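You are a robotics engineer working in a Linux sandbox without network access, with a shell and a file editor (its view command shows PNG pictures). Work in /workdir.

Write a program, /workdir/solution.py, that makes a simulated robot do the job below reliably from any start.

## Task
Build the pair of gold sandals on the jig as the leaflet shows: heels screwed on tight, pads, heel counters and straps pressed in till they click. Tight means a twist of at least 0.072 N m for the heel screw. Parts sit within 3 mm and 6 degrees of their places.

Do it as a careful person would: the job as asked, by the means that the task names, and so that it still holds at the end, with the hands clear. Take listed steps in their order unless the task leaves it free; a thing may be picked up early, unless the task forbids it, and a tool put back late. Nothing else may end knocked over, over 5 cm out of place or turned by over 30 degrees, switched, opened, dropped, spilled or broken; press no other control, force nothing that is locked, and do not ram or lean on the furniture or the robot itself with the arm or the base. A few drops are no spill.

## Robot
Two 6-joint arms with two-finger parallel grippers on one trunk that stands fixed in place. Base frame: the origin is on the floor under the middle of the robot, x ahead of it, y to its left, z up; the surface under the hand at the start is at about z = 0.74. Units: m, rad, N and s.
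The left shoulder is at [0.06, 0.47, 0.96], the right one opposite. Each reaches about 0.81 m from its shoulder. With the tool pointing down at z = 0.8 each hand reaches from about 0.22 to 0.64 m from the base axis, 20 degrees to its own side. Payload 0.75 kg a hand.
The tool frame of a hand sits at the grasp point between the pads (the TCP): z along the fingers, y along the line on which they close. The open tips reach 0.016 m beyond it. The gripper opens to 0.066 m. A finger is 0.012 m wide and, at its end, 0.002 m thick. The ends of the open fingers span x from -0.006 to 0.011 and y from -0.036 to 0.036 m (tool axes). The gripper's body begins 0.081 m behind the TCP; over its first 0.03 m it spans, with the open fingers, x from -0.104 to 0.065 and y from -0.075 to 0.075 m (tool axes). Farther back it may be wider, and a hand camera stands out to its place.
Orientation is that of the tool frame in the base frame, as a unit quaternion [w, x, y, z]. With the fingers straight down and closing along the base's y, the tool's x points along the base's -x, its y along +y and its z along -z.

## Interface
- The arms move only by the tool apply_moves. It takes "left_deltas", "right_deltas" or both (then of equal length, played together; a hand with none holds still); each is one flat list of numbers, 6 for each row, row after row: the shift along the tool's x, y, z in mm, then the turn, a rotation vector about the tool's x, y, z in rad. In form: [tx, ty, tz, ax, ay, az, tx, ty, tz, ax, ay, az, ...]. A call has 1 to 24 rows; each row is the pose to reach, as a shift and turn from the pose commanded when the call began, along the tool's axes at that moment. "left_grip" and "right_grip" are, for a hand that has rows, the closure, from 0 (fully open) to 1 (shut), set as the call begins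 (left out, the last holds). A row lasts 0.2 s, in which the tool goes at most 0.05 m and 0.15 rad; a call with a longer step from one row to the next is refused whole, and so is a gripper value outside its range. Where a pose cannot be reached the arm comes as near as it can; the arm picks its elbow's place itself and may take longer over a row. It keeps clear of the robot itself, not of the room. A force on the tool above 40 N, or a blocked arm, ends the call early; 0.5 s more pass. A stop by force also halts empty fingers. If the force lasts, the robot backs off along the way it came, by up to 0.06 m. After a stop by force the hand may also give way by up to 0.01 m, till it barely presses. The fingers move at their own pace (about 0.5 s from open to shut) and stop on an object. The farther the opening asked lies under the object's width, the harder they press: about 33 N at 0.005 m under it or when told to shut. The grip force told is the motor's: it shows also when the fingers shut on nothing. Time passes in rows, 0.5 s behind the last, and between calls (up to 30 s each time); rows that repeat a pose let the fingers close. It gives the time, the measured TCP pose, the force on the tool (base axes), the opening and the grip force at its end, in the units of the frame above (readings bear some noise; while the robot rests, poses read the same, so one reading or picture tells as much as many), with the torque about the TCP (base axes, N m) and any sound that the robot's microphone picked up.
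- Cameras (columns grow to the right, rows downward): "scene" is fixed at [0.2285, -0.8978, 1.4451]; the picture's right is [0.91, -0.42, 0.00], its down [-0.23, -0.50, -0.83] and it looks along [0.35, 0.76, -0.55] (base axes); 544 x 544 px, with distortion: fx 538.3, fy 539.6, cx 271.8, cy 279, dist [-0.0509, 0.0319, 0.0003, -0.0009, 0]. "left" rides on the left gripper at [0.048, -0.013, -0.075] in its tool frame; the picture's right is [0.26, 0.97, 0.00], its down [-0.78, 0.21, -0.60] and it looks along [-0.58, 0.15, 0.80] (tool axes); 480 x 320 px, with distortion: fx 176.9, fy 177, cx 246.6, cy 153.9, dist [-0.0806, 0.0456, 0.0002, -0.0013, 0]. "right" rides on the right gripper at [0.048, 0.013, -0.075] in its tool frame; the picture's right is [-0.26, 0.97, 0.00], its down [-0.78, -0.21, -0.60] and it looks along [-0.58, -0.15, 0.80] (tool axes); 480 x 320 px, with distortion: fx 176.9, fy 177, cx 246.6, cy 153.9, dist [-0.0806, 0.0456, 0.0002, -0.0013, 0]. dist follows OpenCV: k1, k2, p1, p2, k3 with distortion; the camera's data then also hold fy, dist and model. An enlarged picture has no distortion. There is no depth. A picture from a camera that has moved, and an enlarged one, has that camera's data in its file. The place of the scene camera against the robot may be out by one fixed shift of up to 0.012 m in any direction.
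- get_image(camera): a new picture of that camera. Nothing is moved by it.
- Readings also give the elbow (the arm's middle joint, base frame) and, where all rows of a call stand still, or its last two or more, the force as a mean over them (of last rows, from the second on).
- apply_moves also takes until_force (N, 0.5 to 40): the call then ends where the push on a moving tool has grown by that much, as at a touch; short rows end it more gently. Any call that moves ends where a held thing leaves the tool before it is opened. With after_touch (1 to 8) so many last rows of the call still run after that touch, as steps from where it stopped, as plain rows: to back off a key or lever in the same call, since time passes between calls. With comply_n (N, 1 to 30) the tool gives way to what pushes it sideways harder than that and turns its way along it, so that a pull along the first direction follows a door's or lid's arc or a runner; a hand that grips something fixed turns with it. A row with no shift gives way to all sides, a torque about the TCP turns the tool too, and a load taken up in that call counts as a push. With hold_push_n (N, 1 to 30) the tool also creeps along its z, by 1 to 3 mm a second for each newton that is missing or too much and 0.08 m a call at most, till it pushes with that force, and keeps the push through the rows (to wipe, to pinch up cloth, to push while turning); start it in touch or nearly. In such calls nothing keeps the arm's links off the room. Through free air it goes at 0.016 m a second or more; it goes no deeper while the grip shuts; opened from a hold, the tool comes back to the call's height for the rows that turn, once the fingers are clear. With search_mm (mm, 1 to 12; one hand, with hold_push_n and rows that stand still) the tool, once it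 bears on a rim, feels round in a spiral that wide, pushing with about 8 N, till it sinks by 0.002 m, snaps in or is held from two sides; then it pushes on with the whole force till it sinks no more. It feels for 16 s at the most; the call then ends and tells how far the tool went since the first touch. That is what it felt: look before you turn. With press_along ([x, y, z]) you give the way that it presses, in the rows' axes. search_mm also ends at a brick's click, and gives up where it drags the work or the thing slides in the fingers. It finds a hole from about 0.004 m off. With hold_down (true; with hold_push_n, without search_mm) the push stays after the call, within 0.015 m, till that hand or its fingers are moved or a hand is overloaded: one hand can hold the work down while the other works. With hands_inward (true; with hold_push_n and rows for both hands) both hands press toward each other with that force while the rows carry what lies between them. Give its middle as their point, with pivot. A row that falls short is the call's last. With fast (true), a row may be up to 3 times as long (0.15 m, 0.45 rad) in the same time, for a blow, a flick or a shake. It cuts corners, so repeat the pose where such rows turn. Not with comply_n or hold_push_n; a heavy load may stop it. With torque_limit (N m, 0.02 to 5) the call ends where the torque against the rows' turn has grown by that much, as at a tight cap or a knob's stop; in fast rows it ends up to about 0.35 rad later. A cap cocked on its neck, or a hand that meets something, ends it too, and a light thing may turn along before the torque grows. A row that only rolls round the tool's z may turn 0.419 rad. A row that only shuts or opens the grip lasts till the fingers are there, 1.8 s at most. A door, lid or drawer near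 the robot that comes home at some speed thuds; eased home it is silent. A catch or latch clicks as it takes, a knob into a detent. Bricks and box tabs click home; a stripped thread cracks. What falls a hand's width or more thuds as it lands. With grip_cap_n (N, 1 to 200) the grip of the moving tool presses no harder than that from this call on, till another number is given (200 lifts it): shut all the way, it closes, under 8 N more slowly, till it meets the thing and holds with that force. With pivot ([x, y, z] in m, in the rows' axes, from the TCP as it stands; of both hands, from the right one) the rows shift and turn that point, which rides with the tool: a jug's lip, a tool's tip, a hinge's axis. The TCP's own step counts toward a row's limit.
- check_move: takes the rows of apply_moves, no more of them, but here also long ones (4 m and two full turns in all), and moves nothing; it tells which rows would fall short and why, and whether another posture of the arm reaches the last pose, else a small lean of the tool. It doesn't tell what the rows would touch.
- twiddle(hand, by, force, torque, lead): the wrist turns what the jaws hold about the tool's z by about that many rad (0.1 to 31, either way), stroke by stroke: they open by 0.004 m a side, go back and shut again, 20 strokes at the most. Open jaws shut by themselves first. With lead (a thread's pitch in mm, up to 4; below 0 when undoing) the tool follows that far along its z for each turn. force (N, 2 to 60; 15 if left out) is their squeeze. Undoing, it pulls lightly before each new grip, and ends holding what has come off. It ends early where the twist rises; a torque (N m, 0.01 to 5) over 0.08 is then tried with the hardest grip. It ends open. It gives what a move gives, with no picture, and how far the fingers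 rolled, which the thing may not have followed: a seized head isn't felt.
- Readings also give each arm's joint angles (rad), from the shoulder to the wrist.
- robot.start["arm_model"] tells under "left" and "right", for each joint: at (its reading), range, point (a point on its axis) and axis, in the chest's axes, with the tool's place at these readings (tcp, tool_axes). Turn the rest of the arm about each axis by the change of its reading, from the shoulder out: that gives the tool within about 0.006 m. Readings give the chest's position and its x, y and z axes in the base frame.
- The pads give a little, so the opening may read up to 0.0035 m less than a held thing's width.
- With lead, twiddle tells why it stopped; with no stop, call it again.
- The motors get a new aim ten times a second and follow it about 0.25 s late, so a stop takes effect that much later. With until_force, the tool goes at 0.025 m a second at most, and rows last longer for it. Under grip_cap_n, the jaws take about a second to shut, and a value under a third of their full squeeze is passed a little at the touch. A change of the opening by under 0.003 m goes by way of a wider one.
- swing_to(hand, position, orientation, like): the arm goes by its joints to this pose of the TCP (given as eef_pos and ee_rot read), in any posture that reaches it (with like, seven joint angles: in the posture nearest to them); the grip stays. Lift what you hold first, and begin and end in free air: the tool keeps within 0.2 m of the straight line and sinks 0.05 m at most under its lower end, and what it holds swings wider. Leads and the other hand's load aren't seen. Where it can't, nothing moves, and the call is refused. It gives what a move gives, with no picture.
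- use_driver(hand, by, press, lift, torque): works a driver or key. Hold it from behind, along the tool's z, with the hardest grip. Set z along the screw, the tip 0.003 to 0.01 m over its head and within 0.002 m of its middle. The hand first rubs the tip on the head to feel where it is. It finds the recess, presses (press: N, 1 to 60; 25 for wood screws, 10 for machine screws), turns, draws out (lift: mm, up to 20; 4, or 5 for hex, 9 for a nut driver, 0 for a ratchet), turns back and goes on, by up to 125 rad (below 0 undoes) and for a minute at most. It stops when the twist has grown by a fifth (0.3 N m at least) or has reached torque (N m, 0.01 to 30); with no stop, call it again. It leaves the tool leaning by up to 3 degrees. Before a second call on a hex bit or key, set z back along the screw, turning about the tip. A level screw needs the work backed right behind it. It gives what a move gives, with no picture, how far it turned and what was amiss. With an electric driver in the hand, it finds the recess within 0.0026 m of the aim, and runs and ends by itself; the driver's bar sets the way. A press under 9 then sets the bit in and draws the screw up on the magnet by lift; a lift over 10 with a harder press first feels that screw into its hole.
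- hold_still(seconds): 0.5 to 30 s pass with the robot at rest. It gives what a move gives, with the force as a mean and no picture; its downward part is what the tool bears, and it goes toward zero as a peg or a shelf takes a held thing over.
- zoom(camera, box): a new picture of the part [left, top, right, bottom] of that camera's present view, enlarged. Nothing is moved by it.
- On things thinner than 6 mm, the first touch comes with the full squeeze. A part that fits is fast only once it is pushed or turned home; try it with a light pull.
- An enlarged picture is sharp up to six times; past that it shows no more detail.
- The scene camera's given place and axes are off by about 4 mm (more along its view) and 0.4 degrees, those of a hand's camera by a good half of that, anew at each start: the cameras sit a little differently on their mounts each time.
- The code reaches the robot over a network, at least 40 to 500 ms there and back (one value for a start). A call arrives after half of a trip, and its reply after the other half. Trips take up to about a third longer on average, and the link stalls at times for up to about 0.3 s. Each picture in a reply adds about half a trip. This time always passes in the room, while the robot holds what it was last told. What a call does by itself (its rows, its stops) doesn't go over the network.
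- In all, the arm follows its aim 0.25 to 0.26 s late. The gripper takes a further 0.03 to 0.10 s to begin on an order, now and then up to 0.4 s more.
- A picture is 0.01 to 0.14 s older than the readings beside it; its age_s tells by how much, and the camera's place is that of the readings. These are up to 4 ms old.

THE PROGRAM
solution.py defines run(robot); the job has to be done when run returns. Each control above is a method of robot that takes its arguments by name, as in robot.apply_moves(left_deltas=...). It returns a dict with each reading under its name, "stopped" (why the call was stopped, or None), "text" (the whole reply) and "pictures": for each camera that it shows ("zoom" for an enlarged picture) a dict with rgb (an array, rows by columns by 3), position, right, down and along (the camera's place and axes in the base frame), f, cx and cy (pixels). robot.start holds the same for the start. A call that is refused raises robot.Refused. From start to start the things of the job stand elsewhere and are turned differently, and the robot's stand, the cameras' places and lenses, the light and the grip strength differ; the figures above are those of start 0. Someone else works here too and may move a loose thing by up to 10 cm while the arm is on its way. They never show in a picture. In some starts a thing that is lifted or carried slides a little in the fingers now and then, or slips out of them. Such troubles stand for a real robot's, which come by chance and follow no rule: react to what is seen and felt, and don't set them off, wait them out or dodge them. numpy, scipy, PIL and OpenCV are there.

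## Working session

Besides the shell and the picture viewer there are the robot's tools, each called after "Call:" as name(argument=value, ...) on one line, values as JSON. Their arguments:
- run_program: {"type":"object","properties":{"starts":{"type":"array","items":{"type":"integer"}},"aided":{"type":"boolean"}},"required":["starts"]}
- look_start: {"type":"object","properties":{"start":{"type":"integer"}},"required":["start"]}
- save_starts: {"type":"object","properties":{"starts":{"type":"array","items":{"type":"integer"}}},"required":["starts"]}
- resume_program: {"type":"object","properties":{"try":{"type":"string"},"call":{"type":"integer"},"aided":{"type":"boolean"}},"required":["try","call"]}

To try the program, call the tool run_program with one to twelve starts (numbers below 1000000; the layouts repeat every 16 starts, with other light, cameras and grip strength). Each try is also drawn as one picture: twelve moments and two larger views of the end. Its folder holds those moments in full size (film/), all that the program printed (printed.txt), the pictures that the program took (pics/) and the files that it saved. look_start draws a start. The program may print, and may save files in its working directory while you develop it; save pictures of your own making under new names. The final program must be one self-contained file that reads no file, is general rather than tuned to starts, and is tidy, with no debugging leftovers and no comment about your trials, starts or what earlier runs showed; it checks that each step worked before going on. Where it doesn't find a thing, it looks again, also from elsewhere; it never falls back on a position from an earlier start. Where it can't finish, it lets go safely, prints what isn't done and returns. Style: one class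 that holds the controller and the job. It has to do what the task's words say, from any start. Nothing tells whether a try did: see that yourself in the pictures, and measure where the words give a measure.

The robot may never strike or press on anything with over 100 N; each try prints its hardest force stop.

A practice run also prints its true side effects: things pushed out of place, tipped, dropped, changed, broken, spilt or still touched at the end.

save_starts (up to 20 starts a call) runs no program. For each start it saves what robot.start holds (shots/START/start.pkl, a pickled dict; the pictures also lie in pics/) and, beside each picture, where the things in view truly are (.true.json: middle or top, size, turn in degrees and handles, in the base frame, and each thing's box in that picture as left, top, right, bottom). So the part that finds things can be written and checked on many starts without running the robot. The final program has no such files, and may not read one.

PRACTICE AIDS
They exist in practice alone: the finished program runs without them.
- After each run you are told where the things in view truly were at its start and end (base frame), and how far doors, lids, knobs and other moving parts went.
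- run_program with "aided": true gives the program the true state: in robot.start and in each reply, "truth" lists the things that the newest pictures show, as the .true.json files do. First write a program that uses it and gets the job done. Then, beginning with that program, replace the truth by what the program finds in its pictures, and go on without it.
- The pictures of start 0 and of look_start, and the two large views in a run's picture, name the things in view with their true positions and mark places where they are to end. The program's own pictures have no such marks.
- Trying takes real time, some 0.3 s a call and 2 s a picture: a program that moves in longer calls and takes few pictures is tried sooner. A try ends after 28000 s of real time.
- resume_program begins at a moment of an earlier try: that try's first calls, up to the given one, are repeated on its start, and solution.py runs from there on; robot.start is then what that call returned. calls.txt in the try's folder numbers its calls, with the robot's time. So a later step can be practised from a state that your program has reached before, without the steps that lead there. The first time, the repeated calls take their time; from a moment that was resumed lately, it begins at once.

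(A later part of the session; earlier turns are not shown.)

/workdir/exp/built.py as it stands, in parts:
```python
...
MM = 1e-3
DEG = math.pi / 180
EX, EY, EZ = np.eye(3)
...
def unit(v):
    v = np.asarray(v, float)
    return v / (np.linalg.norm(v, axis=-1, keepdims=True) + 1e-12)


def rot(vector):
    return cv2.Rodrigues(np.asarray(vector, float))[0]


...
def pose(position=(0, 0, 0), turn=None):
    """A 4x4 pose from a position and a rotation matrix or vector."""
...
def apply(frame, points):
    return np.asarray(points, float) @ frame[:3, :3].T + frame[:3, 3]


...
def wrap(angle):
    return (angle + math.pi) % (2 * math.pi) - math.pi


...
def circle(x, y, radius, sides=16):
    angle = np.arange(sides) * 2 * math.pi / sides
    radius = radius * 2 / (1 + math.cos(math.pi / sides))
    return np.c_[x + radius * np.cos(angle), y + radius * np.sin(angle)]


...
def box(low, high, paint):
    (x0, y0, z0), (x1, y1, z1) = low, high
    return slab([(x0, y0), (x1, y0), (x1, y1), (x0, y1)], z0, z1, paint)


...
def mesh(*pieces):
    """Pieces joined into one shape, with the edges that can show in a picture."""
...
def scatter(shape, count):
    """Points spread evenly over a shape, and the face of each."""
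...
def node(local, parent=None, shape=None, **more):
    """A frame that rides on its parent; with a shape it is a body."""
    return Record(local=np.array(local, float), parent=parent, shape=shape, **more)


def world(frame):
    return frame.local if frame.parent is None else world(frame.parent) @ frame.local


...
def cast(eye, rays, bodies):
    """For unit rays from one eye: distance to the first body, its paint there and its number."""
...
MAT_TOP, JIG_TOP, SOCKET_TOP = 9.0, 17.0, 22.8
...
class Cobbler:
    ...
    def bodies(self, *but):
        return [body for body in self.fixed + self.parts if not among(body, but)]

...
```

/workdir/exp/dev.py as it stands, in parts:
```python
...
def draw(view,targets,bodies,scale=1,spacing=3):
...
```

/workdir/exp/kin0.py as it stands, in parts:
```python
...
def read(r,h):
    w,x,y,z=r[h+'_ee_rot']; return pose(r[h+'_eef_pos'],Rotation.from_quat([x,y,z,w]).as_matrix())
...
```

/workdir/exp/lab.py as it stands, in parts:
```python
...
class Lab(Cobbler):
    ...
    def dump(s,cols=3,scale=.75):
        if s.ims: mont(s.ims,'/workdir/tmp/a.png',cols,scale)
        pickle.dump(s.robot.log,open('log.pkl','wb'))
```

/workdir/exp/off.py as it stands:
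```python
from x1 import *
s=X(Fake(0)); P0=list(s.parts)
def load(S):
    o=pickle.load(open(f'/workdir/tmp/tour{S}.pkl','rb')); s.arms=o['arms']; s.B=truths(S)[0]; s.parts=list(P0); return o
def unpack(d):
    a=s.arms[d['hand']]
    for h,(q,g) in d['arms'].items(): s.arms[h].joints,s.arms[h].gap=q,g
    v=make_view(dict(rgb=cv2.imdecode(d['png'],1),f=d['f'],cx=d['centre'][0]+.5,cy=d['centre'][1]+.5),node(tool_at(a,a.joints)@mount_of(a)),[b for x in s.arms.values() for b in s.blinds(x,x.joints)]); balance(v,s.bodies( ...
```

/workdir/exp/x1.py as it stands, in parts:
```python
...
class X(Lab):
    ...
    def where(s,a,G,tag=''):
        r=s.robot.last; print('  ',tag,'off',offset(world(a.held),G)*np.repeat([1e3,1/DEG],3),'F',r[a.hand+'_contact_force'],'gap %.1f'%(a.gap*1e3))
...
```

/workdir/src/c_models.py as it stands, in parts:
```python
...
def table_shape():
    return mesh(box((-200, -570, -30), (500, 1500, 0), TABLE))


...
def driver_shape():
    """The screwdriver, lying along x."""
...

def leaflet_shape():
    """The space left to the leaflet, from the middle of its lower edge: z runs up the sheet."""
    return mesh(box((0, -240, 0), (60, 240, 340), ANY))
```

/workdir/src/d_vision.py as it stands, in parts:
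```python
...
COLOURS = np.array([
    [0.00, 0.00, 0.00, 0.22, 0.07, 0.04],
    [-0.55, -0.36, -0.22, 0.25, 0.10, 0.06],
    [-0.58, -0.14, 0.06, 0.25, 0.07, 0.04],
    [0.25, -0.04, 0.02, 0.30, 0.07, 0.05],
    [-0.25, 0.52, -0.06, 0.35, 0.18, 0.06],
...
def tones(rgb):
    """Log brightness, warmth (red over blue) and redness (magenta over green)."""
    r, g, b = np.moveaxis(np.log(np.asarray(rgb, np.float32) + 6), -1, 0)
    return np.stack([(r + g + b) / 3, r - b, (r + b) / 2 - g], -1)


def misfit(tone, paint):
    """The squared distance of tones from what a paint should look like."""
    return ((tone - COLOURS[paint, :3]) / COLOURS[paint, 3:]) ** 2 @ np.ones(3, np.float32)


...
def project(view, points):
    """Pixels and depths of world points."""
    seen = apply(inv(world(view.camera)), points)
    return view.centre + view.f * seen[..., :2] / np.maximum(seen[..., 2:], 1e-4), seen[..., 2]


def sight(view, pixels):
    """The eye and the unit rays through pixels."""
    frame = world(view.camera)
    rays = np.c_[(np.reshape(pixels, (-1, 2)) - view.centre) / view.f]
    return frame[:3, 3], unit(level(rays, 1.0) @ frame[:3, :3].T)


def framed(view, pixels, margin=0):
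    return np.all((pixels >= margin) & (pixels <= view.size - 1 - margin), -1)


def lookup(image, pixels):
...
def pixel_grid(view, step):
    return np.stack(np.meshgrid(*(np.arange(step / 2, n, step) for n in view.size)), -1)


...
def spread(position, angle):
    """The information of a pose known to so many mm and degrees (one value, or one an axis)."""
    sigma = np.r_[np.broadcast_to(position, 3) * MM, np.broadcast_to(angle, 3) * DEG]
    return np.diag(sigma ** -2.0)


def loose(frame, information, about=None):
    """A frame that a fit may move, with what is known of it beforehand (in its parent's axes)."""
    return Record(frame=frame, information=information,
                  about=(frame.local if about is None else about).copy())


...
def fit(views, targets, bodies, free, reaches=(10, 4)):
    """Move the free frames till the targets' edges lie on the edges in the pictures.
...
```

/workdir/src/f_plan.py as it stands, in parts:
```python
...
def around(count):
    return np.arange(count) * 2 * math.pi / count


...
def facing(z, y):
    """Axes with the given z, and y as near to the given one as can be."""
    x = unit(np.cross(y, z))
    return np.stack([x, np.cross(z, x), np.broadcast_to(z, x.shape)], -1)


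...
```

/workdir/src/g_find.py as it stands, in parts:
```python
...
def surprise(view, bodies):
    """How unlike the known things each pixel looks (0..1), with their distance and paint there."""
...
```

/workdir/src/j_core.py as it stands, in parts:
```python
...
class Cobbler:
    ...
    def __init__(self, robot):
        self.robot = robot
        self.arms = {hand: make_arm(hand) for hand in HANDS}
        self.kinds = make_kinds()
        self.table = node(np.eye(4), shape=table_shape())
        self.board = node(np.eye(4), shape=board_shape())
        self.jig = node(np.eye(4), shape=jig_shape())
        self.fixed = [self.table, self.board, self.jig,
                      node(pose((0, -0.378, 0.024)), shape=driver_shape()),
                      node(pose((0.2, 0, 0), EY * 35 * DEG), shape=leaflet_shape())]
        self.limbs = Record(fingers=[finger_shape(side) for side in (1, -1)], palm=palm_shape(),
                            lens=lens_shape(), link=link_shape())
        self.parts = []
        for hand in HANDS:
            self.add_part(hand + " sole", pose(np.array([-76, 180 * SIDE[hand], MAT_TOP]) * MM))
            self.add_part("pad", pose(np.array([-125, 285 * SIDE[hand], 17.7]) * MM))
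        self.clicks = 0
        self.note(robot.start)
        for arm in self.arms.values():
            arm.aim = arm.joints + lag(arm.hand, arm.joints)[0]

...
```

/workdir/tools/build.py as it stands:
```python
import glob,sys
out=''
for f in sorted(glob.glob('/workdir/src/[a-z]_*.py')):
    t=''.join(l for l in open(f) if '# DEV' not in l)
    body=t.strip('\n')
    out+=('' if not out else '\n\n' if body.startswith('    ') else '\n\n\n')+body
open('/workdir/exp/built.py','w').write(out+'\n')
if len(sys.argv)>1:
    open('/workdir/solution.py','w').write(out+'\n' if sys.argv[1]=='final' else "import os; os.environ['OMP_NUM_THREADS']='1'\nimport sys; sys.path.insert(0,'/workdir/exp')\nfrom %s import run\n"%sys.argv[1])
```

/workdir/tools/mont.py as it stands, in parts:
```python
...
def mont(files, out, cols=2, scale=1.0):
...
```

View /workdir/tmp/a.png

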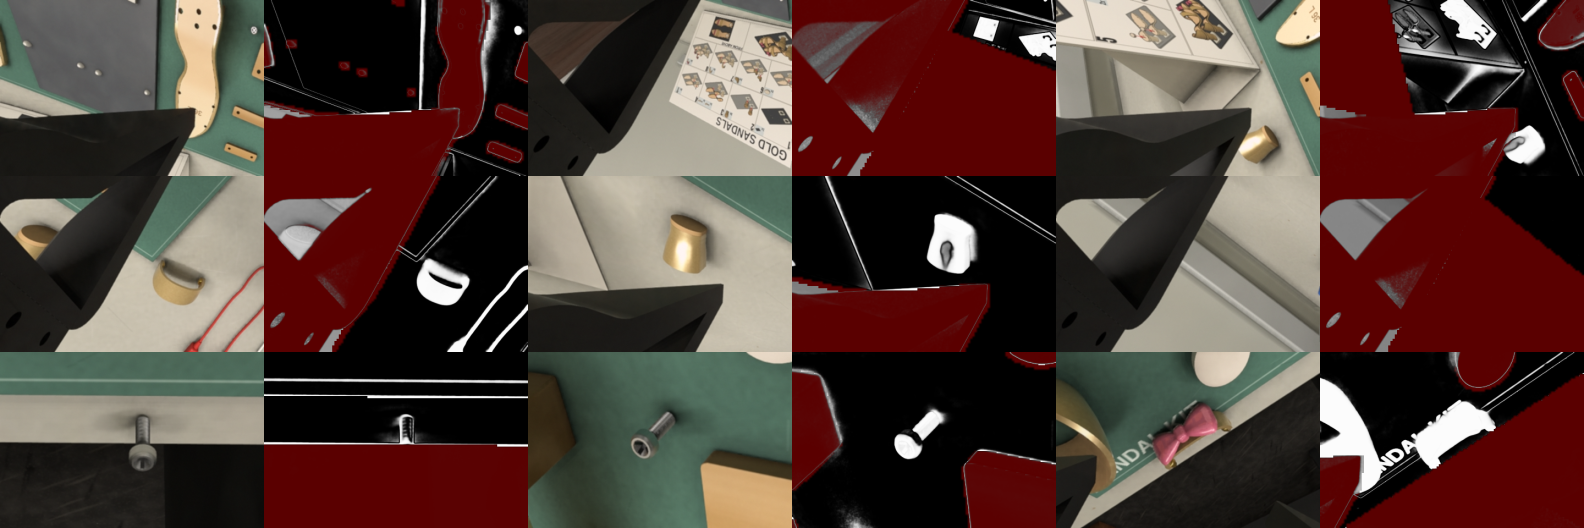

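```bash
cd /workdir; cat >> src/g_find.py <<'E'


def ballot(low, high):
    """Points in the air just over a stretch of the bench, for pictures to vote on."""
    grid = np.stack(np.meshgrid(*(np.arange(a, b, 2.5 * MM) for a, b in zip(low, high)),
                                np.array([4, 10, 17, 26]) * MM, indexing="ij"), -1)
    x, y = grid[..., 0] / MM, grid[..., 1] / MM
    grid[..., 2] += MM * np.where((abs(x - 15) < 135) & (abs(y) < 108), JIG_TOP,
                                  MAT_TOP * ((abs(x) < 170) & (abs(y) < 420)))
    return Record(size=grid.shape[:3], points=grid.reshape(-1, 3), sums=np.zeros((grid[..., 0].size, 4), np.float32))


def vote(poll, view, bodies):
    """Add what one picture says: is there something unknown at each point, and of what colour?"""
    seen = surprise(view, bodies)
    pixels, depth = project(view, poll.points)
    some = np.flatnonzero(framed(view, pixels) & (depth > 0.05))
    distance = np.linalg.norm(poll.points[some] - world(view.camera)[:3, 3], axis=1)
    odd, plain, behind, tone = (lookup(image, pixels[some]) for image in (seen.odd, seen.plain, seen.depth, seen.tone))
    weight = (behind > distance - 6 * MM) * np.clip(view.f * MM / distance, 0, 1) ** 2
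    weight *= plain + (1 - plain) * (0.15 + 0.6 * odd)
    poll.sums[some] += weight[:, None] * np.c_[odd * 0 + 1, odd, odd[:, None] * np.clip(tone[:, 1:], -0.1, 0.6)]
E
python tools/build.py; cd exp; cat > u.py <<'E'
from off import *
ims=[]
for S in(16,17,22,24,25,12):
    o=load(S); t=time.time(); poll=ballot((-.205,-.56),(.42,.64))
    for T in o['tour']:
        for d in T[1:] or T: vote(poll,unpack(d),s.bodies(s.fixed[4]))
    sc=(poll.sums[:,1]/(poll.sums[:,0]+.6)).reshape(poll.size); k=sc.argmax(2)[...,None]; m=sc.max(2); w=np.take_along_axis((poll.sums[:,2]/(poll.sums[:,1]+1e-6)).reshape(poll.size),k,2)[...,0]
    g=np.clip((m-.4)/.4,0,1)*255; im=np.dstack([g*(w<.2),g,g]).astype(np.uint8)[::-1,::-1].copy(); out=[]
    for b in o['truth0']:
        if b['name'] in NAMES:
            e=b['centre']-s.B; cv2.circle(im,(int((.64-e[1])*400),int((.42-e[0])*400)),9 if 'screw' in b['name'] else 2,(0,0,255),1)
            if 'screw' in b['name']: out.append(sc.ravel()[np.linalg.norm(poll.points-e,axis=1)<.012].max())
    ims.append(im); print(S,'%.1f'%(time.time()-t),np.array(out))
mont(ims,'/workdir/tmp/a.png',3,1.1)
E
python u.py
```

```text
16 5.7 [0.83 0.67]
17 5.4 [0.61 0.91]
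22 5.0 [0.89 0.79]
24 4.9 [0.49 0.42]
25 5.1 [0.8  0.83]
12 5.0 [0.71 0.7 ]
```

View /workdir/tmp/a.png

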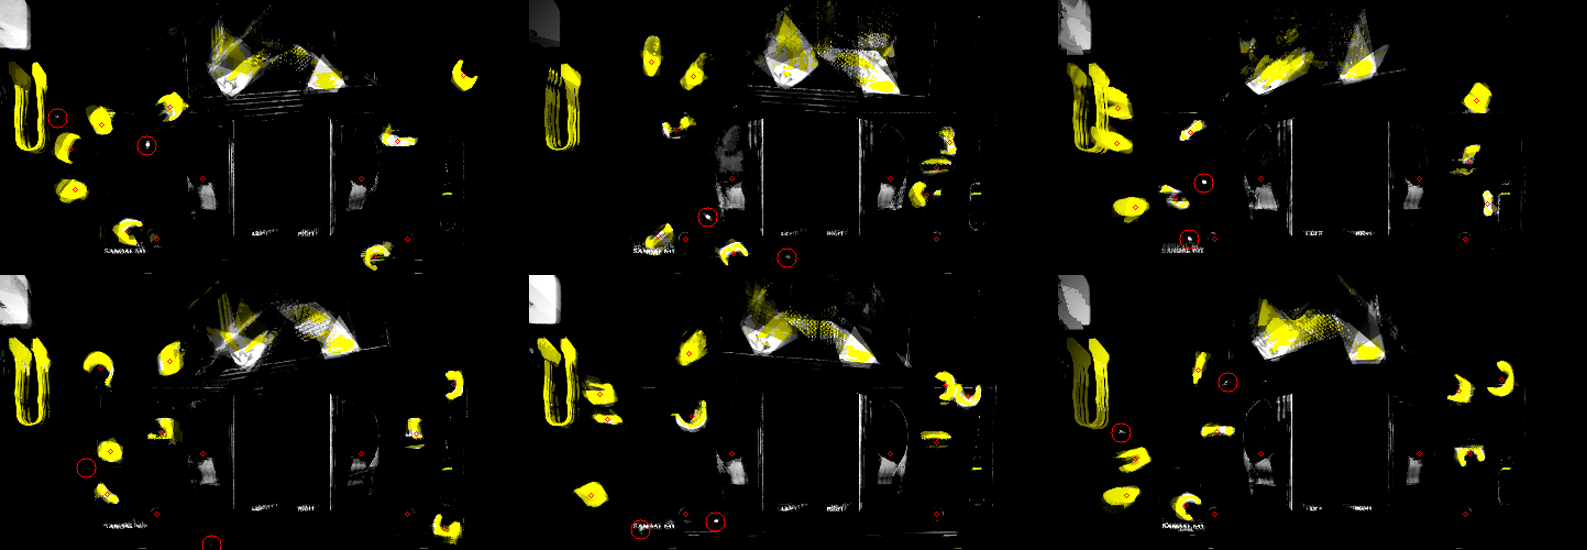

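```bash
cd /workdir; cat > src/g_find.py <<'E'
from d_vision import *  # DEV
from f_plan import *  # DEV


# ---------------------------------------------------------------- finding loose parts

def ramp(value, low, high):
    return np.clip((value - low) / (high - low), 0, 1)


def surprise(view, bodies):
    """Maps of a picture: how unlike the known things it looks, where it is gold or pink,
    how far off the known things are and where they are plain bench."""
    pixels = pixel_grid(view, 4) - 0.5
    depth, paint, _ = (v.reshape(pixels.shape[:2]) for v in cast(*sight(view, pixels), bodies + view.blinds))

    def enlarged(image):
        return cv2.resize(image, tuple(view.size), interpolation=cv2.INTER_NEAREST)

    tone = tones(cv2.GaussianBlur(view.rgb, (0, 0), 0.7)) - view.white.astype(np.float32)
    small = cv2.resize(tone, paint.shape[::-1], interpolation=cv2.INTER_AREA)
    least = np.full(tone.shape[:2], 99, np.float32)
    for kind in np.unique(paint):
        here = paint == kind
        if kind in (TABLE, MAT, JIG):
            plain = (here & (misfit(small, kind) < 9)).astype(np.float32)[..., None]
            sums = cv2.GaussianBlur(np.dstack([small * plain, plain]), (0, 0), 5)
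            usual = (sums[..., :3] + 0.01 * COLOURS[kind, :3]) / (sums[..., 3:] + 0.01)
            light, warmth, redness = cv2.split(tone - enlarged(usual))
            wrong = np.maximum(light / 0.07, -light / 0.11) ** 2 + (warmth / 0.05) ** 2 + (redness / 0.04) ** 2
        else:
            wrong = misfit(tone, kind) * 0.7
        np.minimum(least, wrong, out=least, where=enlarged(cv2.dilate(here.astype(np.uint8), None)) > 0)
    light, warmth, redness = cv2.split(tone)
    lit = ramp(light, -1.9, -1.5)
    return Record(odd=np.sqrt(least), tone=tone,
                  gold=ramp(warmth, 0.12, 0.25) * ramp(redness, 0.16, 0.06) * lit,
                  pink=ramp(redness, 0.1, 0.22) * ramp(redness - 0.7 * warmth, 0, 0.08) * lit,
                  depth=enlarged(cv2.erode(np.minimum(depth, 9).astype(np.float32), None)),
                  plain=enlarged(cv2.erode(np.isin(paint, (TABLE, MAT, JIG)).astype(np.float32), None)),
                  warm=enlarged(cv2.dilate((COLOURS[paint, 1] > 0.2).astype(np.float32), None)))


def ground(points):
    """The height of the table, board or jig under points."""
    x, y = points[..., 0] / MM, points[..., 1] / MM
    return MM * np.where((abs(x - 15) < 135) & (abs(y) < 108), JIG_TOP, MAT_TOP * ((abs(x) < 170) & (abs(y) < 420)))


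def poll(views, bodies, low, high):
    """Let pictures vote on points just over the bench: is something gold, pink or unknown there?"""
    grid = np.stack(np.meshgrid(*(np.arange(a, b, 2.5 * MM) for a, b in zip(low, high)),
                                np.array([3.5, 10, 17, 26]) * MM, indexing="ij"), -1)
    grid[..., 2] += ground(grid)
    points = grid.reshape(-1, 3)
    sums = np.zeros((len(points), 5), np.float32)
    for view in views:
        pixels, depth = project(view, points)
        some = np.flatnonzero(framed(view, pixels) & (depth > 0.05))
        if len(some):
            seen = surprise(view, bodies)
            distance = np.linalg.norm(points[some] - world(view.camera)[:3, 3], axis=1)
            odd = cv2.GaussianBlur(ramp(seen.odd, 0.7, 3), (0, 0), 1.5)
            odd, gold, pink, behind, plain, warm = (lookup(image, pixels[some]) for image in (
                odd, seen.gold, seen.pink, seen.depth, seen.plain, seen.warm))
            weight = (behind > distance - 6 * MM) * np.clip(view.f * MM / distance, 0, 1) ** 2
            coloured = np.maximum(gold, pink)
            for_colour, for_odd = weight * (1 - 0.8 * warm * gold), weight * (plain + (1 - plain) * 0.3)
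            sums[some] += np.c_[for_colour, for_colour * coloured, for_colour * pink, for_odd, for_odd * odd]
    sums = np.moveaxis(sums.reshape(grid.shape[:3] + (5,)), -1, 0)
    return Record(grid=grid, coloured=sums[1] / (sums[0] + 0.4), pink=sums[2] / (sums[0] + 0.4),
                  odd=sums[4] / (sums[3] + 0.4))


def peaks(score, least, spacing):
    """The places of a map's highest values, best first."""
    found = np.argwhere((score > least) & (score >= ndimage.maximum_filter(score, 2 * spacing + 1)))
    return [tuple(place) for place in found[np.argsort(-score[tuple(found.T)])]]


def lumps(votes):
    """Where gold or pink things seem to lie, the surest first."""
    full = ramp(votes.coloured, 0.55, 0.75)
    sums = ndimage.gaussian_filter(np.einsum("ijk,ijkl->ijl", full, np.insert(votes.grid, 3, 1, -1)), (7, 7, 0))
    return [sums[place][:3] / sums[place][3] for place in peaks(sums[..., 3], 0.04, 8)]


def specks(votes, radius):
    """Where small things, round and of no colour, seem to lie, the surest first."""
    cells = np.hypot(*np.mgrid[-12:13, -12:13]) * 2.5 * MM
    ring = (abs(cells - radius - 8 * MM) < 1.5 * MM).astype(np.uint8)
    odd = votes.odd * (1 - ramp(votes.coloured, 0.5, 0.8))
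    score = np.zeros(odd.shape[:2])
    for layer, weight in ((odd[..., :3].mean(2), 1), (odd[..., 0], 0.7)):
        rim = 0.5 * cv2.dilate(layer, ring) + 0.5 * cv2.filter2D(layer, -1, ring / ring.sum())
        score = np.maximum(score, weight * (cv2.GaussianBlur(layer, (0, 0), radius / (7 * MM)) - rim))
    return [votes.grid[place][1] for place in peaks(score, 0.1, 5)]


def attitudes(fold):
    """Turns spread evenly over all that a part can have."""
    k = np.arange(36) + 0.5
    height, angle = 1 - k / 18, k * 2.399963
    axes = facing(np.c_[np.sqrt(1 - height ** 2)[:, None] * np.c_[np.cos(angle), np.sin(angle)], height], EY + 0.01 * EX)
    return np.vstack([axes @ rot(EZ * roll / fold) for roll in around(max(8 // fold, 1))])


def likely_poses(views, maps, kind, point, count):
    """Poses of a part near a point that keep it inside its patch in every picture, best first."""
    shape = kind.shape
    spots, face = scatter(shape, 1500)
    kinds, which, numbers = np.unique(shape.paint[face], return_inverse=True, return_counts=True)
    keep = np.arange(1500) * 0.618034 % 1 < (1.6 / np.sqrt(numbers))[which]
    spots, face = spots[keep] - shape.middle, face[keep]
    fields = []
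    for view, seen in zip(views, maps):
        distance = np.linalg.norm(point - world(view.camera)[:3, 3])
        hidden = seen.depth < distance - shape.radius / 2
        if GOLD in kinds:
            maybe = np.maximum(seen.gold, seen.pink) > 0.5
            sure, maybe = maybe & (seen.warm * seen.gold < 0.5), maybe | (seen.odd > 3) & (seen.tone[..., 0] > 0)
        else:
            sure = cv2.medianBlur(seen.odd, 5) > 2.2
            maybe = sure | (seen.plain < 0.5)
        field = sum(share * cv2.distanceTransform((~mask).astype(np.uint8), cv2.DIST_L2, 3)
                    for share, mask in ((1, maybe | hidden), (0.15, sure)))
        field = cv2.GaussianBlur(np.minimum(field, 300), (0, 0), 1.5) * float(distance / view.f)
        fields.append(np.dstack([field, *np.gradient(field)[::-1]]))
    turns = attitudes(len(kind.turns))
    middles = np.tile(point, (len(turns), 1))
    for round_ in range(18):
        arms = spots @ turns.transpose(0, 2, 1)
        normal, right, cost = np.diag([1] * 3 + [shape.radius ** 2 / 3] * 3) * 1.0, 0, 0
        for view, field in zip(views, fields):
            pixels, depth = project(view, middles[:, None] + arms)
            values = lookup(field, pixels)
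            pull = (values[..., 1:] * (view.f / depth)[..., None]) @ world(view.camera)[:3, :2].T
            rows = np.concatenate([pull, np.cross(arms, pull)], -1)
            normal = normal + rows.transpose(0, 2, 1) @ rows
            right = right - rows.transpose(0, 2, 1) @ values[..., :1]
            cost = cost + values[..., 0].mean(1) / len(views)
        step = 1.4 * np.linalg.solve(normal, right)[..., 0]
        turns, middles = Rotation.from_rotvec(step[:, 3:]).as_matrix() @ turns, middles + step[:, :3]
        if round_ == 5:
            best = np.argsort(cost)[:90]
            turns, middles = turns[best], middles[best]
    points, normals = middles[:, None] + spots @ turns.transpose(0, 2, 1), shape.normals[face] @ turns.transpose(0, 2, 1)
    for view, seen in zip(views, maps):
        shown = np.sum(unit(world(view.camera)[:3, 3] - points) * normals, -1) > 0.2
        wrong = np.minimum(misfit(lookup(seen.tone, project(view, points)[0]), shape.paint[face]), 12)
        cost = cost + 0.1 * MM * np.sum(wrong * shown, 1) / (shown.sum(1) + 1e-9) / len(views)
    found = []
    for k in np.argsort(cost):
        frame = pose(middles[k] - turns[k] @ shape.middle, turns[k])
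        if all(np.einsum("kij,ij->k", (other @ kind.turns)[:, :3, :3], turns[k]).max() < 2.85 for _, other in found):
            found.append((cost[k], frame))
        if len(found) == count:
            break
    return found
E
python tools/build.py; cd exp; cat > u.py <<'E'
from off import *
bad=[]; n=0
def err(p,t):
    F=world(p); P=apply(F,p.shape.points); tilt=np.arccos(F[2,2])/DEG
    return np.linalg.norm(apply(F,p.shape.middle)-(t['centre']-s.B))*1e3,tilt-t['tilt'],wrap((np.arctan2(F[1,0],F[0,0])-(t['yaw']+90)*DEG)*len(p.kind.turns))/len(p.kind.turns)/DEG*(tilt<30)*(len(p.kind.turns)<9)
for S in map(int,sys.argv[1:]):
    o=load(S); out=[]; t0=time.time()
    for t,pt,V,_ in o['near']:
        V=[unpack(d) for d in V]; name=NAMES[t['name']]; K=s.bodies(s.fixed[4]); M=[surprise(v,K) for v in V]; res=[]
        if name!='screw': pt=pt+np.random.default_rng(0).normal(0,.007,3)
        for c,F in likely_poses(V,M,s.kinds[name],pt,5):
            p=node(F,shape=s.kinds[name].shape,kind=s.kinds[name]); r=fit(V,[p],K+[p],[loose(p,spread(5,20))],(14,7,4)); res.append((r.share[0],r.found[0],c*1e3,err(p,t),p))
        k=np.argmax([r[0] for r in res]); r=res[k]; e=r[3]; ok=e[0]<8 and abs(e[1])<6 and abs(e[2])<6
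        out.append('%s %.2f#%d'%(name[:2],r[0],k)+('' if ok else '!(%.0f %.0f %.0f)'%e))
        if not ok or r[0]<.6: bad+=[draw(v,[r[4]],K+[r[4]],spacing=5) for v in V]
    print(S,'%.0f'%(time.time()-t0),' '.join(out))
if bad: mont(bad[:24],'/workdir/tmp/a.png',6,.55)
E
python u.py 16 17 18 19 20 21 22 24 25 26 27
```

```text
16 3 bo 0.88#0 wi 0.93#0 co 0.94#0 bo 0.87#0 sc 0.96#0 co 0.90#0 he 0.92#0 he 0.94#0 wi 0.96#0 sc 0.98#0
17 3 bo 0.80#0 wi 0.93#0 co 0.94#0 sc 0.83#0 bo 0.74#0 sc 0.83#0 he 0.98#3 co 0.94#0 wi 0.85#0 he 0.87#2!(3 0 -11)
18 4 co 0.89#0 wi 0.85#0 bo 0.88#0 sc 0.82#0 he 0.68#1!(1 0 18) co 0.33#0!(6 79 0) he 0.76#1!(1 0 -12) bo 0.90#0 wi 0.95#0 sc 0.87#0
19 4 wi 0.94#0 bo 0.82#0 co 0.92#0 bo 0.80#0 wi 0.89#0 co 0.80#0 sc 0.80#0 sc 0.69#0!(2 13 0) he 0.72#0 he 0.70#0
20 3 wi 0.89#0 bo 0.76#0 co 0.93#0 sc 0.81#0 bo 0.91#0 he 0.78#4 wi 0.96#0 co 0.81#0 he 0.90#1 sc 0.97#0
21 4 wi 0.94#1 bo 0.89#0 co 0.91#0 co 0.89#0 he 0.72#3!(1 0 18) wi 0.93#0 sc 0.88#0 sc 0.83#0 bo 0.89#0 he 0.85#3
22 4 bo 0.62#0 co 0.69#0 wi 0.57#0 sc 0.98#0 bo 0.93#0 sc 0.97#0 wi 0.92#0 he 0.96#1 co 0.82#0 he 0.77#0!(1 0 -15)
24 4 bo 0.82#0 co 0.92#0 wi 0.91#0 sc 0.82#1 he 0.92#0 co 0.93#0 he 0.59#4!(3 0 145) bo 0.88#0 wi 0.93#0 sc 0.90#0
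25 4 co 0.71#0 bo 0.79#0 wi 0.87#0 sc 0.75#0 wi 0.81#0 he 0.97#1 sc 0.86#0 bo 0.72#0 he 0.74#3 co 0.84#0
26 4 bo 0.65#0 wi 0.96#0 co 0.85#3 he 0.78#0 sc 0.66#0 bo 0.65#0 wi 0.80#0 sc 0.74#0 co 0.72#0 he 0.67#3
27 4 co 0.93#1 bo 0.95#0 wi 0.92#0 sc 0.82#0 sc 0.86#0 he 0.89#0 bo 0.79#0 co 0.89#0 wi 0.87#0 he 0.80#3!(2 0 12)
```

View /workdir/tmp/a.png

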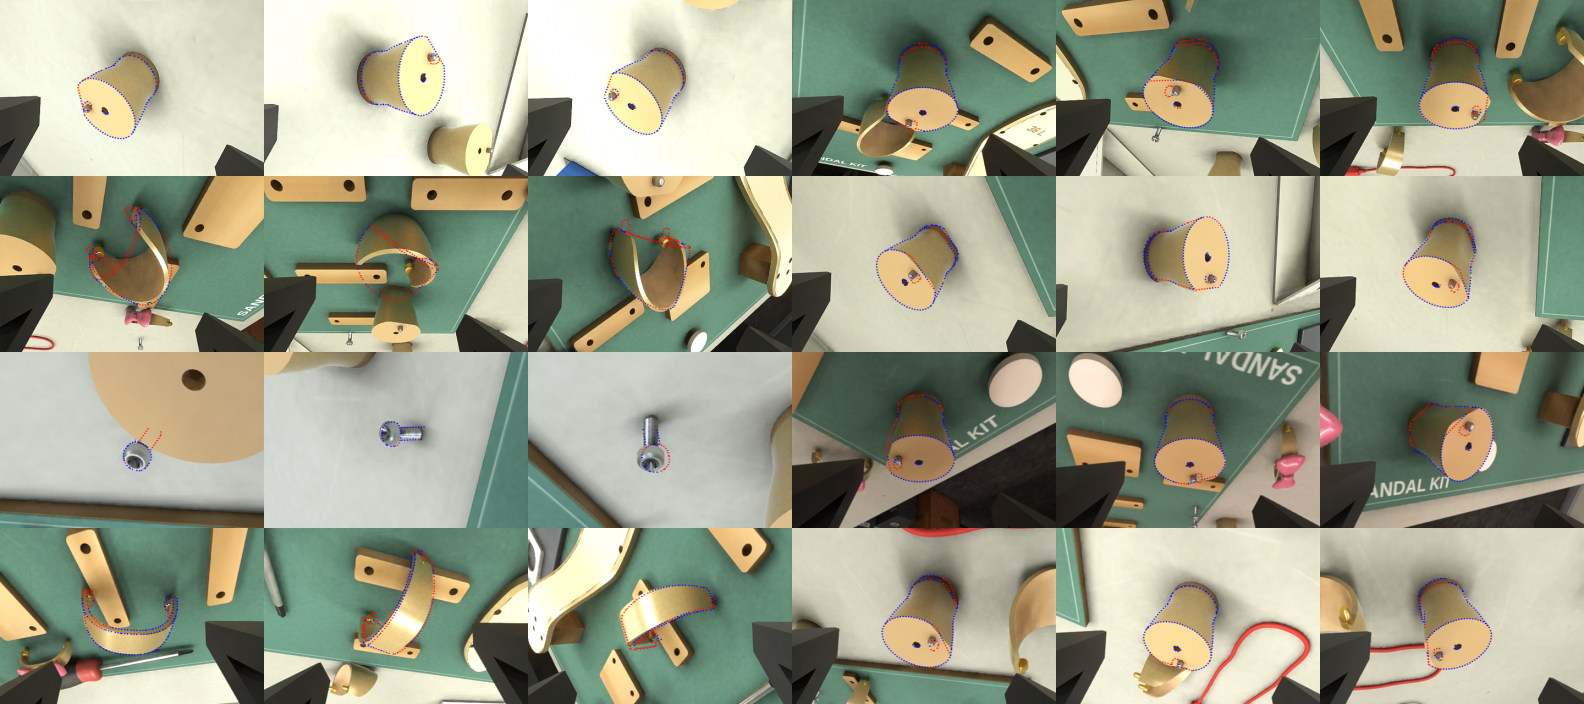

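```bash
cd /workdir; python - <<'E'
p='src/g_find.py'; t=open(p).read()
t=t.replace("""            best = np.argsort(cost)[:90]""","""            best = np.argsort(cost)[:160]""")
t=t.replace("""    found = []
    for k in np.argsort(cost):""","""    rest = (points[..., 2] - ground(points)).min(1)
    cost = cost + 0.1 * np.maximum(np.abs(rest - 5 * MM) - 7 * MM, 0)
    found = []
    for k in np.argsort(cost):""")
t=t.replace("""< 2.85 for _, other in found):
            found.append((cost[k], frame))""","""< 2.85 for other in found):
            found.append(frame)""")
t+='''

def trial(views, bodies, kind, frame, reaches=(14, 7, 4), turn=20):
    """A part of this kind fitted to the pictures from a first guess; its share tells how well."""
    part = node(frame, shape=kind.shape, kind=kind, fitted=False)
    cameras = [loose(view.camera, spread(0.3, 0.06)) for view in views]
    result = fit(views, [part], bodies + [part], [loose(part, spread(5, turn))] + cameras, reaches)
    for camera in cameras:
        camera.frame.local = camera.about
    part.share = result.found[0] / (result.shown[0] + 8)
    return part


def recognise(views, bodies, kinds, point):
    """The part, of one of these kinds, that fits best what the pictures show at a point."""
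    def best(parts):
        return max(parts, key=lambda part: part.share)

    maps = [surprise(view, bodies) for view in views]
    part = best(trial(views, bodies, kind, frame)
                for kind in kinds for frame in likely_poses(views, maps, kind, point, 6))
    kind, frame = part.kind, part.local
    if kind.name == "heel":
        part = best(trial(views, bodies, kind, frame @ pose(turn=EZ * angle), (6,)) for angle in around(30))
    if kind.name == "screw" and frame[2, 2] > 0.9:
        return trial(views, bodies, kind, pose(frame[:3, 3]), turn=0.3)
    return best([part, trial(views, bodies, kind, part.local, (10, 7, 7, 4))])


def find_leaflet(views, bodies):
    """The leaflet's pose: the leaning sheet on which the print in all pictures coincides."""
    across, up = np.meshgrid(np.arange(-0.34, 0.34, 0.006), np.arange(0.02, 0.28, 0.012), indexing="ij")
    sheet = np.stack([0 * up, across, up], -1)
    prints = []
    for view in views:
        pixels, depth = project(view, np.array([0.26, 0, 0.08]))
        if depth > 0 and framed(view, pixels, -100):
            seen = surprise(view, bodies)
            light = np.maximum(seen.tone[..., 0], -0.8)
            fine = cv2.GaussianBlur(light, (0, 0), 1.2) - cv2.GaussianBlur(light, (0, 0), 4)
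            fine = np.tanh(fine / 0.03) * cv2.erode((seen.depth > 0.15).astype(np.float32), np.ones((15, 15)))
            prints.append((view, np.pad(fine[1:-1, 1:-1], 1)))
    best = (0, None)
    for x, angle in itertools.product(np.arange(0.18, 0.3, 0.005), np.arange(-20, 21, 2) * DEG):
        frame = pose((x, 0, 0), rot(EZ * angle) @ rot(EY * LEAFLET_LEAN))
        values = np.array([lookup(image, project(view, apply(frame, sheet))[0]) for view, image in prints])
        agreement = (values.sum(0) ** 2 - np.sum(values ** 2, 0)).mean(-1) if prints else across[:, 0] * 0
        sums = ndimage.gaussian_filter1d(ndimage.uniform_filter1d(agreement, 68, mode="constant"), 2)
        if sums.max() > best[0]:
            best = (sums.max(), frame @ pose(EY * across[sums.argmax(), 0]))
    return best[1]
'''
open(p,'w').write(t)
p='src/c_models.py'; t=open(p).read()
t=t[:t.index("def leaflet_shape")]+'''LEAFLET_LEAN = 27 * DEG


def leaflet_shape(half):
    """The leaflet and its prop, from the middle of its lower edge: z runs up the sheet."""
    return mesh(box((0, -half, 0), (4, half, 300), ANY), box((4, 60 - half, 80), (80, half - 60, 200), ANY))
'''
t=t.replace("""    return mesh(box((-200, -570, -30), (500, 1500, 0), TABLE))""","""    \"\"\"The bench, with the wall behind it and the space that belongs to the next work place.\"\"\"
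    return mesh(box((-200, -570, -30), (500, 1500, 0), TABLE), box((480, -570, 0), (500, 1500, 800), ANY),
                box((290, 555, 0), (480, 1500, 130), ANY))""")
open(p,'w').write(t)
p='src/j_core.py'; t=open(p).read()
t=t.replace("""        self.fixed = [self.table, self.board, self.jig,
                      node(pose((0, -0.378, 0.024)), shape=driver_shape()),
                      node(pose((0.2, 0, 0), EY * 35 * DEG), shape=leaflet_shape())]""","""        self.driver = node(pose((0, -0.378, 0.024)), shape=driver_shape())
        self.leaflet = node(pose((0.18, 0, 0), EY * LEAFLET_LEAN), shape=leaflet_shape(300))
        self.fixed = [self.table, self.board, self.jig, self.driver, self.leaflet]""")
open(p,'w').write(t)
E
python tools/build.py; cd exp; cat > u.py <<'E'
from off import *
bad=[]; L=[]
def err(p,t):
    F=world(p); tilt=np.arccos(np.clip(F[2,2],-1,1))/DEG
    return np.linalg.norm(apply(F,p.shape.middle)-(t['centre']-s.B))*1e3,tilt-t['tilt'],wrap((np.arctan2(F[1,0],F[0,0])-(t['yaw']+90)*DEG)*len(p.kind.turns))/len(p.kind.turns)/DEG*(tilt<30)*(len(p.kind.turns)<9)
for S in map(int,sys.argv[1:]):
    o=load(S); out=[]; t0=time.time(); W=[unpack(T[0]) for T in o['tour']]; s.leaflet.local=F=find_leaflet(W,s.bodies(s.leaflet)); s.leaflet.shape=leaflet_shape(212)
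    out.append('L%s %.0f'%((apply(pose(F[:3,3],EZ*np.arctan2(-F[0,1],F[1,1])),(.096,0,0))[:2]*1e3).round(),np.arctan2(-F[0,1],F[1,1])/DEG)); L.append(draw(W[13],[s.leaflet],s.bodies()))
    TV=[]
    for T in o['tour']:
        for d in T[1:]: TV.append(unpack(d)); TV[-1].smooth=None
    for names,n in((('heel','counter','wide','bow'),8),(('screw',),2)):
        votes=poll(TV,s.bodies(),(-.205,-.56),(.42,.64)); done=[]
        for pt in (lumps(votes) if n==8 else specks(votes,.004))[:20]:
            if len(done)==n: break
            d=[np.hypot(*(x[0]['centre']-s.B-pt)[:2])+(NAMES[x[0]['name']] not in names) for x in o['near']]; k=np.argmin(d)
            if d[k]>(.04 if n==8 else .01): out.append('x(%d,%d)'%tuple(pt[:2]*1e3)); continue
            if k in done: continue
            t=o['near'][k][0]; V=[unpack(x) for x in o['near'][k][2]]; p=recognise(V,s.bodies(),[s.kinds[x] for x in names],pt); e=err(p,t); ok=e[0]<8 and abs(e[1])<6 and abs(e[2])<4 and p.kind.name==NAMES[t['name']]
            out.append('%s%.0f'%(p.kind.name[:2],p.share*100)+('' if ok else '!(%.0f %.0f %.0f d%.0f)'%(*e,d[k]*1e3)))
            if p.share>.55: done.append(k); s.parts.append(p)
            if not ok: bad+=[draw(v,[p],s.bodies()+[p],spacing=5) for v in V]
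    print(S,'%.0fs'%(time.time()-t0),' '.join(out),flush=True); pickle.dump(([(p.kind.name,p.local) for p in s.parts],F),open(f'/workdir/tmp/parts{S}.pkl','wb'))
mont(L[:6]+bad[:18],'/workdir/tmp/a%s.png'%sys.argv[1],6,.55)
E
python u.py 16 17 18 19 20 21 & python u.py 22 24 25 26 27; wait
```

```text
16 29s L[309.  27.] 4 he91 he95 x(-46,-282) wi95 bo90 bo88 wi93 x(-45,277) co90 co94 sc95 sc94
22 31s L[317.  90.] 10 he92 he96 co90 co89 x(-47,282) wi91 bo91 wi92 bo91 sc95 sc92
17 31s L[313. -41.] -4 he97 co94 he98 co95 bo90 wi92 x(-39,280) bo88 x(-33,370) wi93 sc94 sc94
24 31s L[328. -29.] 10 he88 he93 x(-46,-280) co94 wi93 wi94 bo90 co91 bo90 sc92 x(90,-312) x(185,-390) x(52,-312) sc86
25 26s L[326.  -5.] -4 he96 co89 x(-47,-282) he87 wi89 wi31!(10 -3 -0 d21) x(-47,273) wi90 x(14,-180) x(42,272) x(232,-107) x(-30,377) x(2,167) sc94 x(182,-302) x(-57,487) x(382,-382) x(185,-325) sc89
18 30s L[305. -30.] 6 he97 co89 he84 wi89 wi94 bo90 bo92 x(-45,274) co92 sc95 sc91
26 25s L[334.  12.] -8 he96 he97 co89 co91 wi91 bo86 x(-44,275) x(117,-289) wi95 x(231,-90) x(38,275) x(117,279) sc94 sc93
19 26s L[321.  61.] -4 he94 he94 wi95 x(-48,-280) co92 co95 bo93 x(38,-294) x(-32,377) wi95 bo90 sc93 x(147,257) sc95
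27 28s L[310. -20.] 8 he92 he89 co94 wi89 wi91 bo94 x(-44,276) co90 bo84 sc92 x(-19,-305) sc91
20 29s L[320. -31.] -2 he95 co91 co92 he87 wi94 wi95 wi23!(32 89 -0 d29) x(-45,272) x(226,-157) bo92 x(-30,377) x(-70,-197) sc93 sc95
21 23s L[308.  47.] -2 co93 he92 he88 co91 x(-43,-282) bo91 bo93 wi93 wi96 sc93 sc92
```

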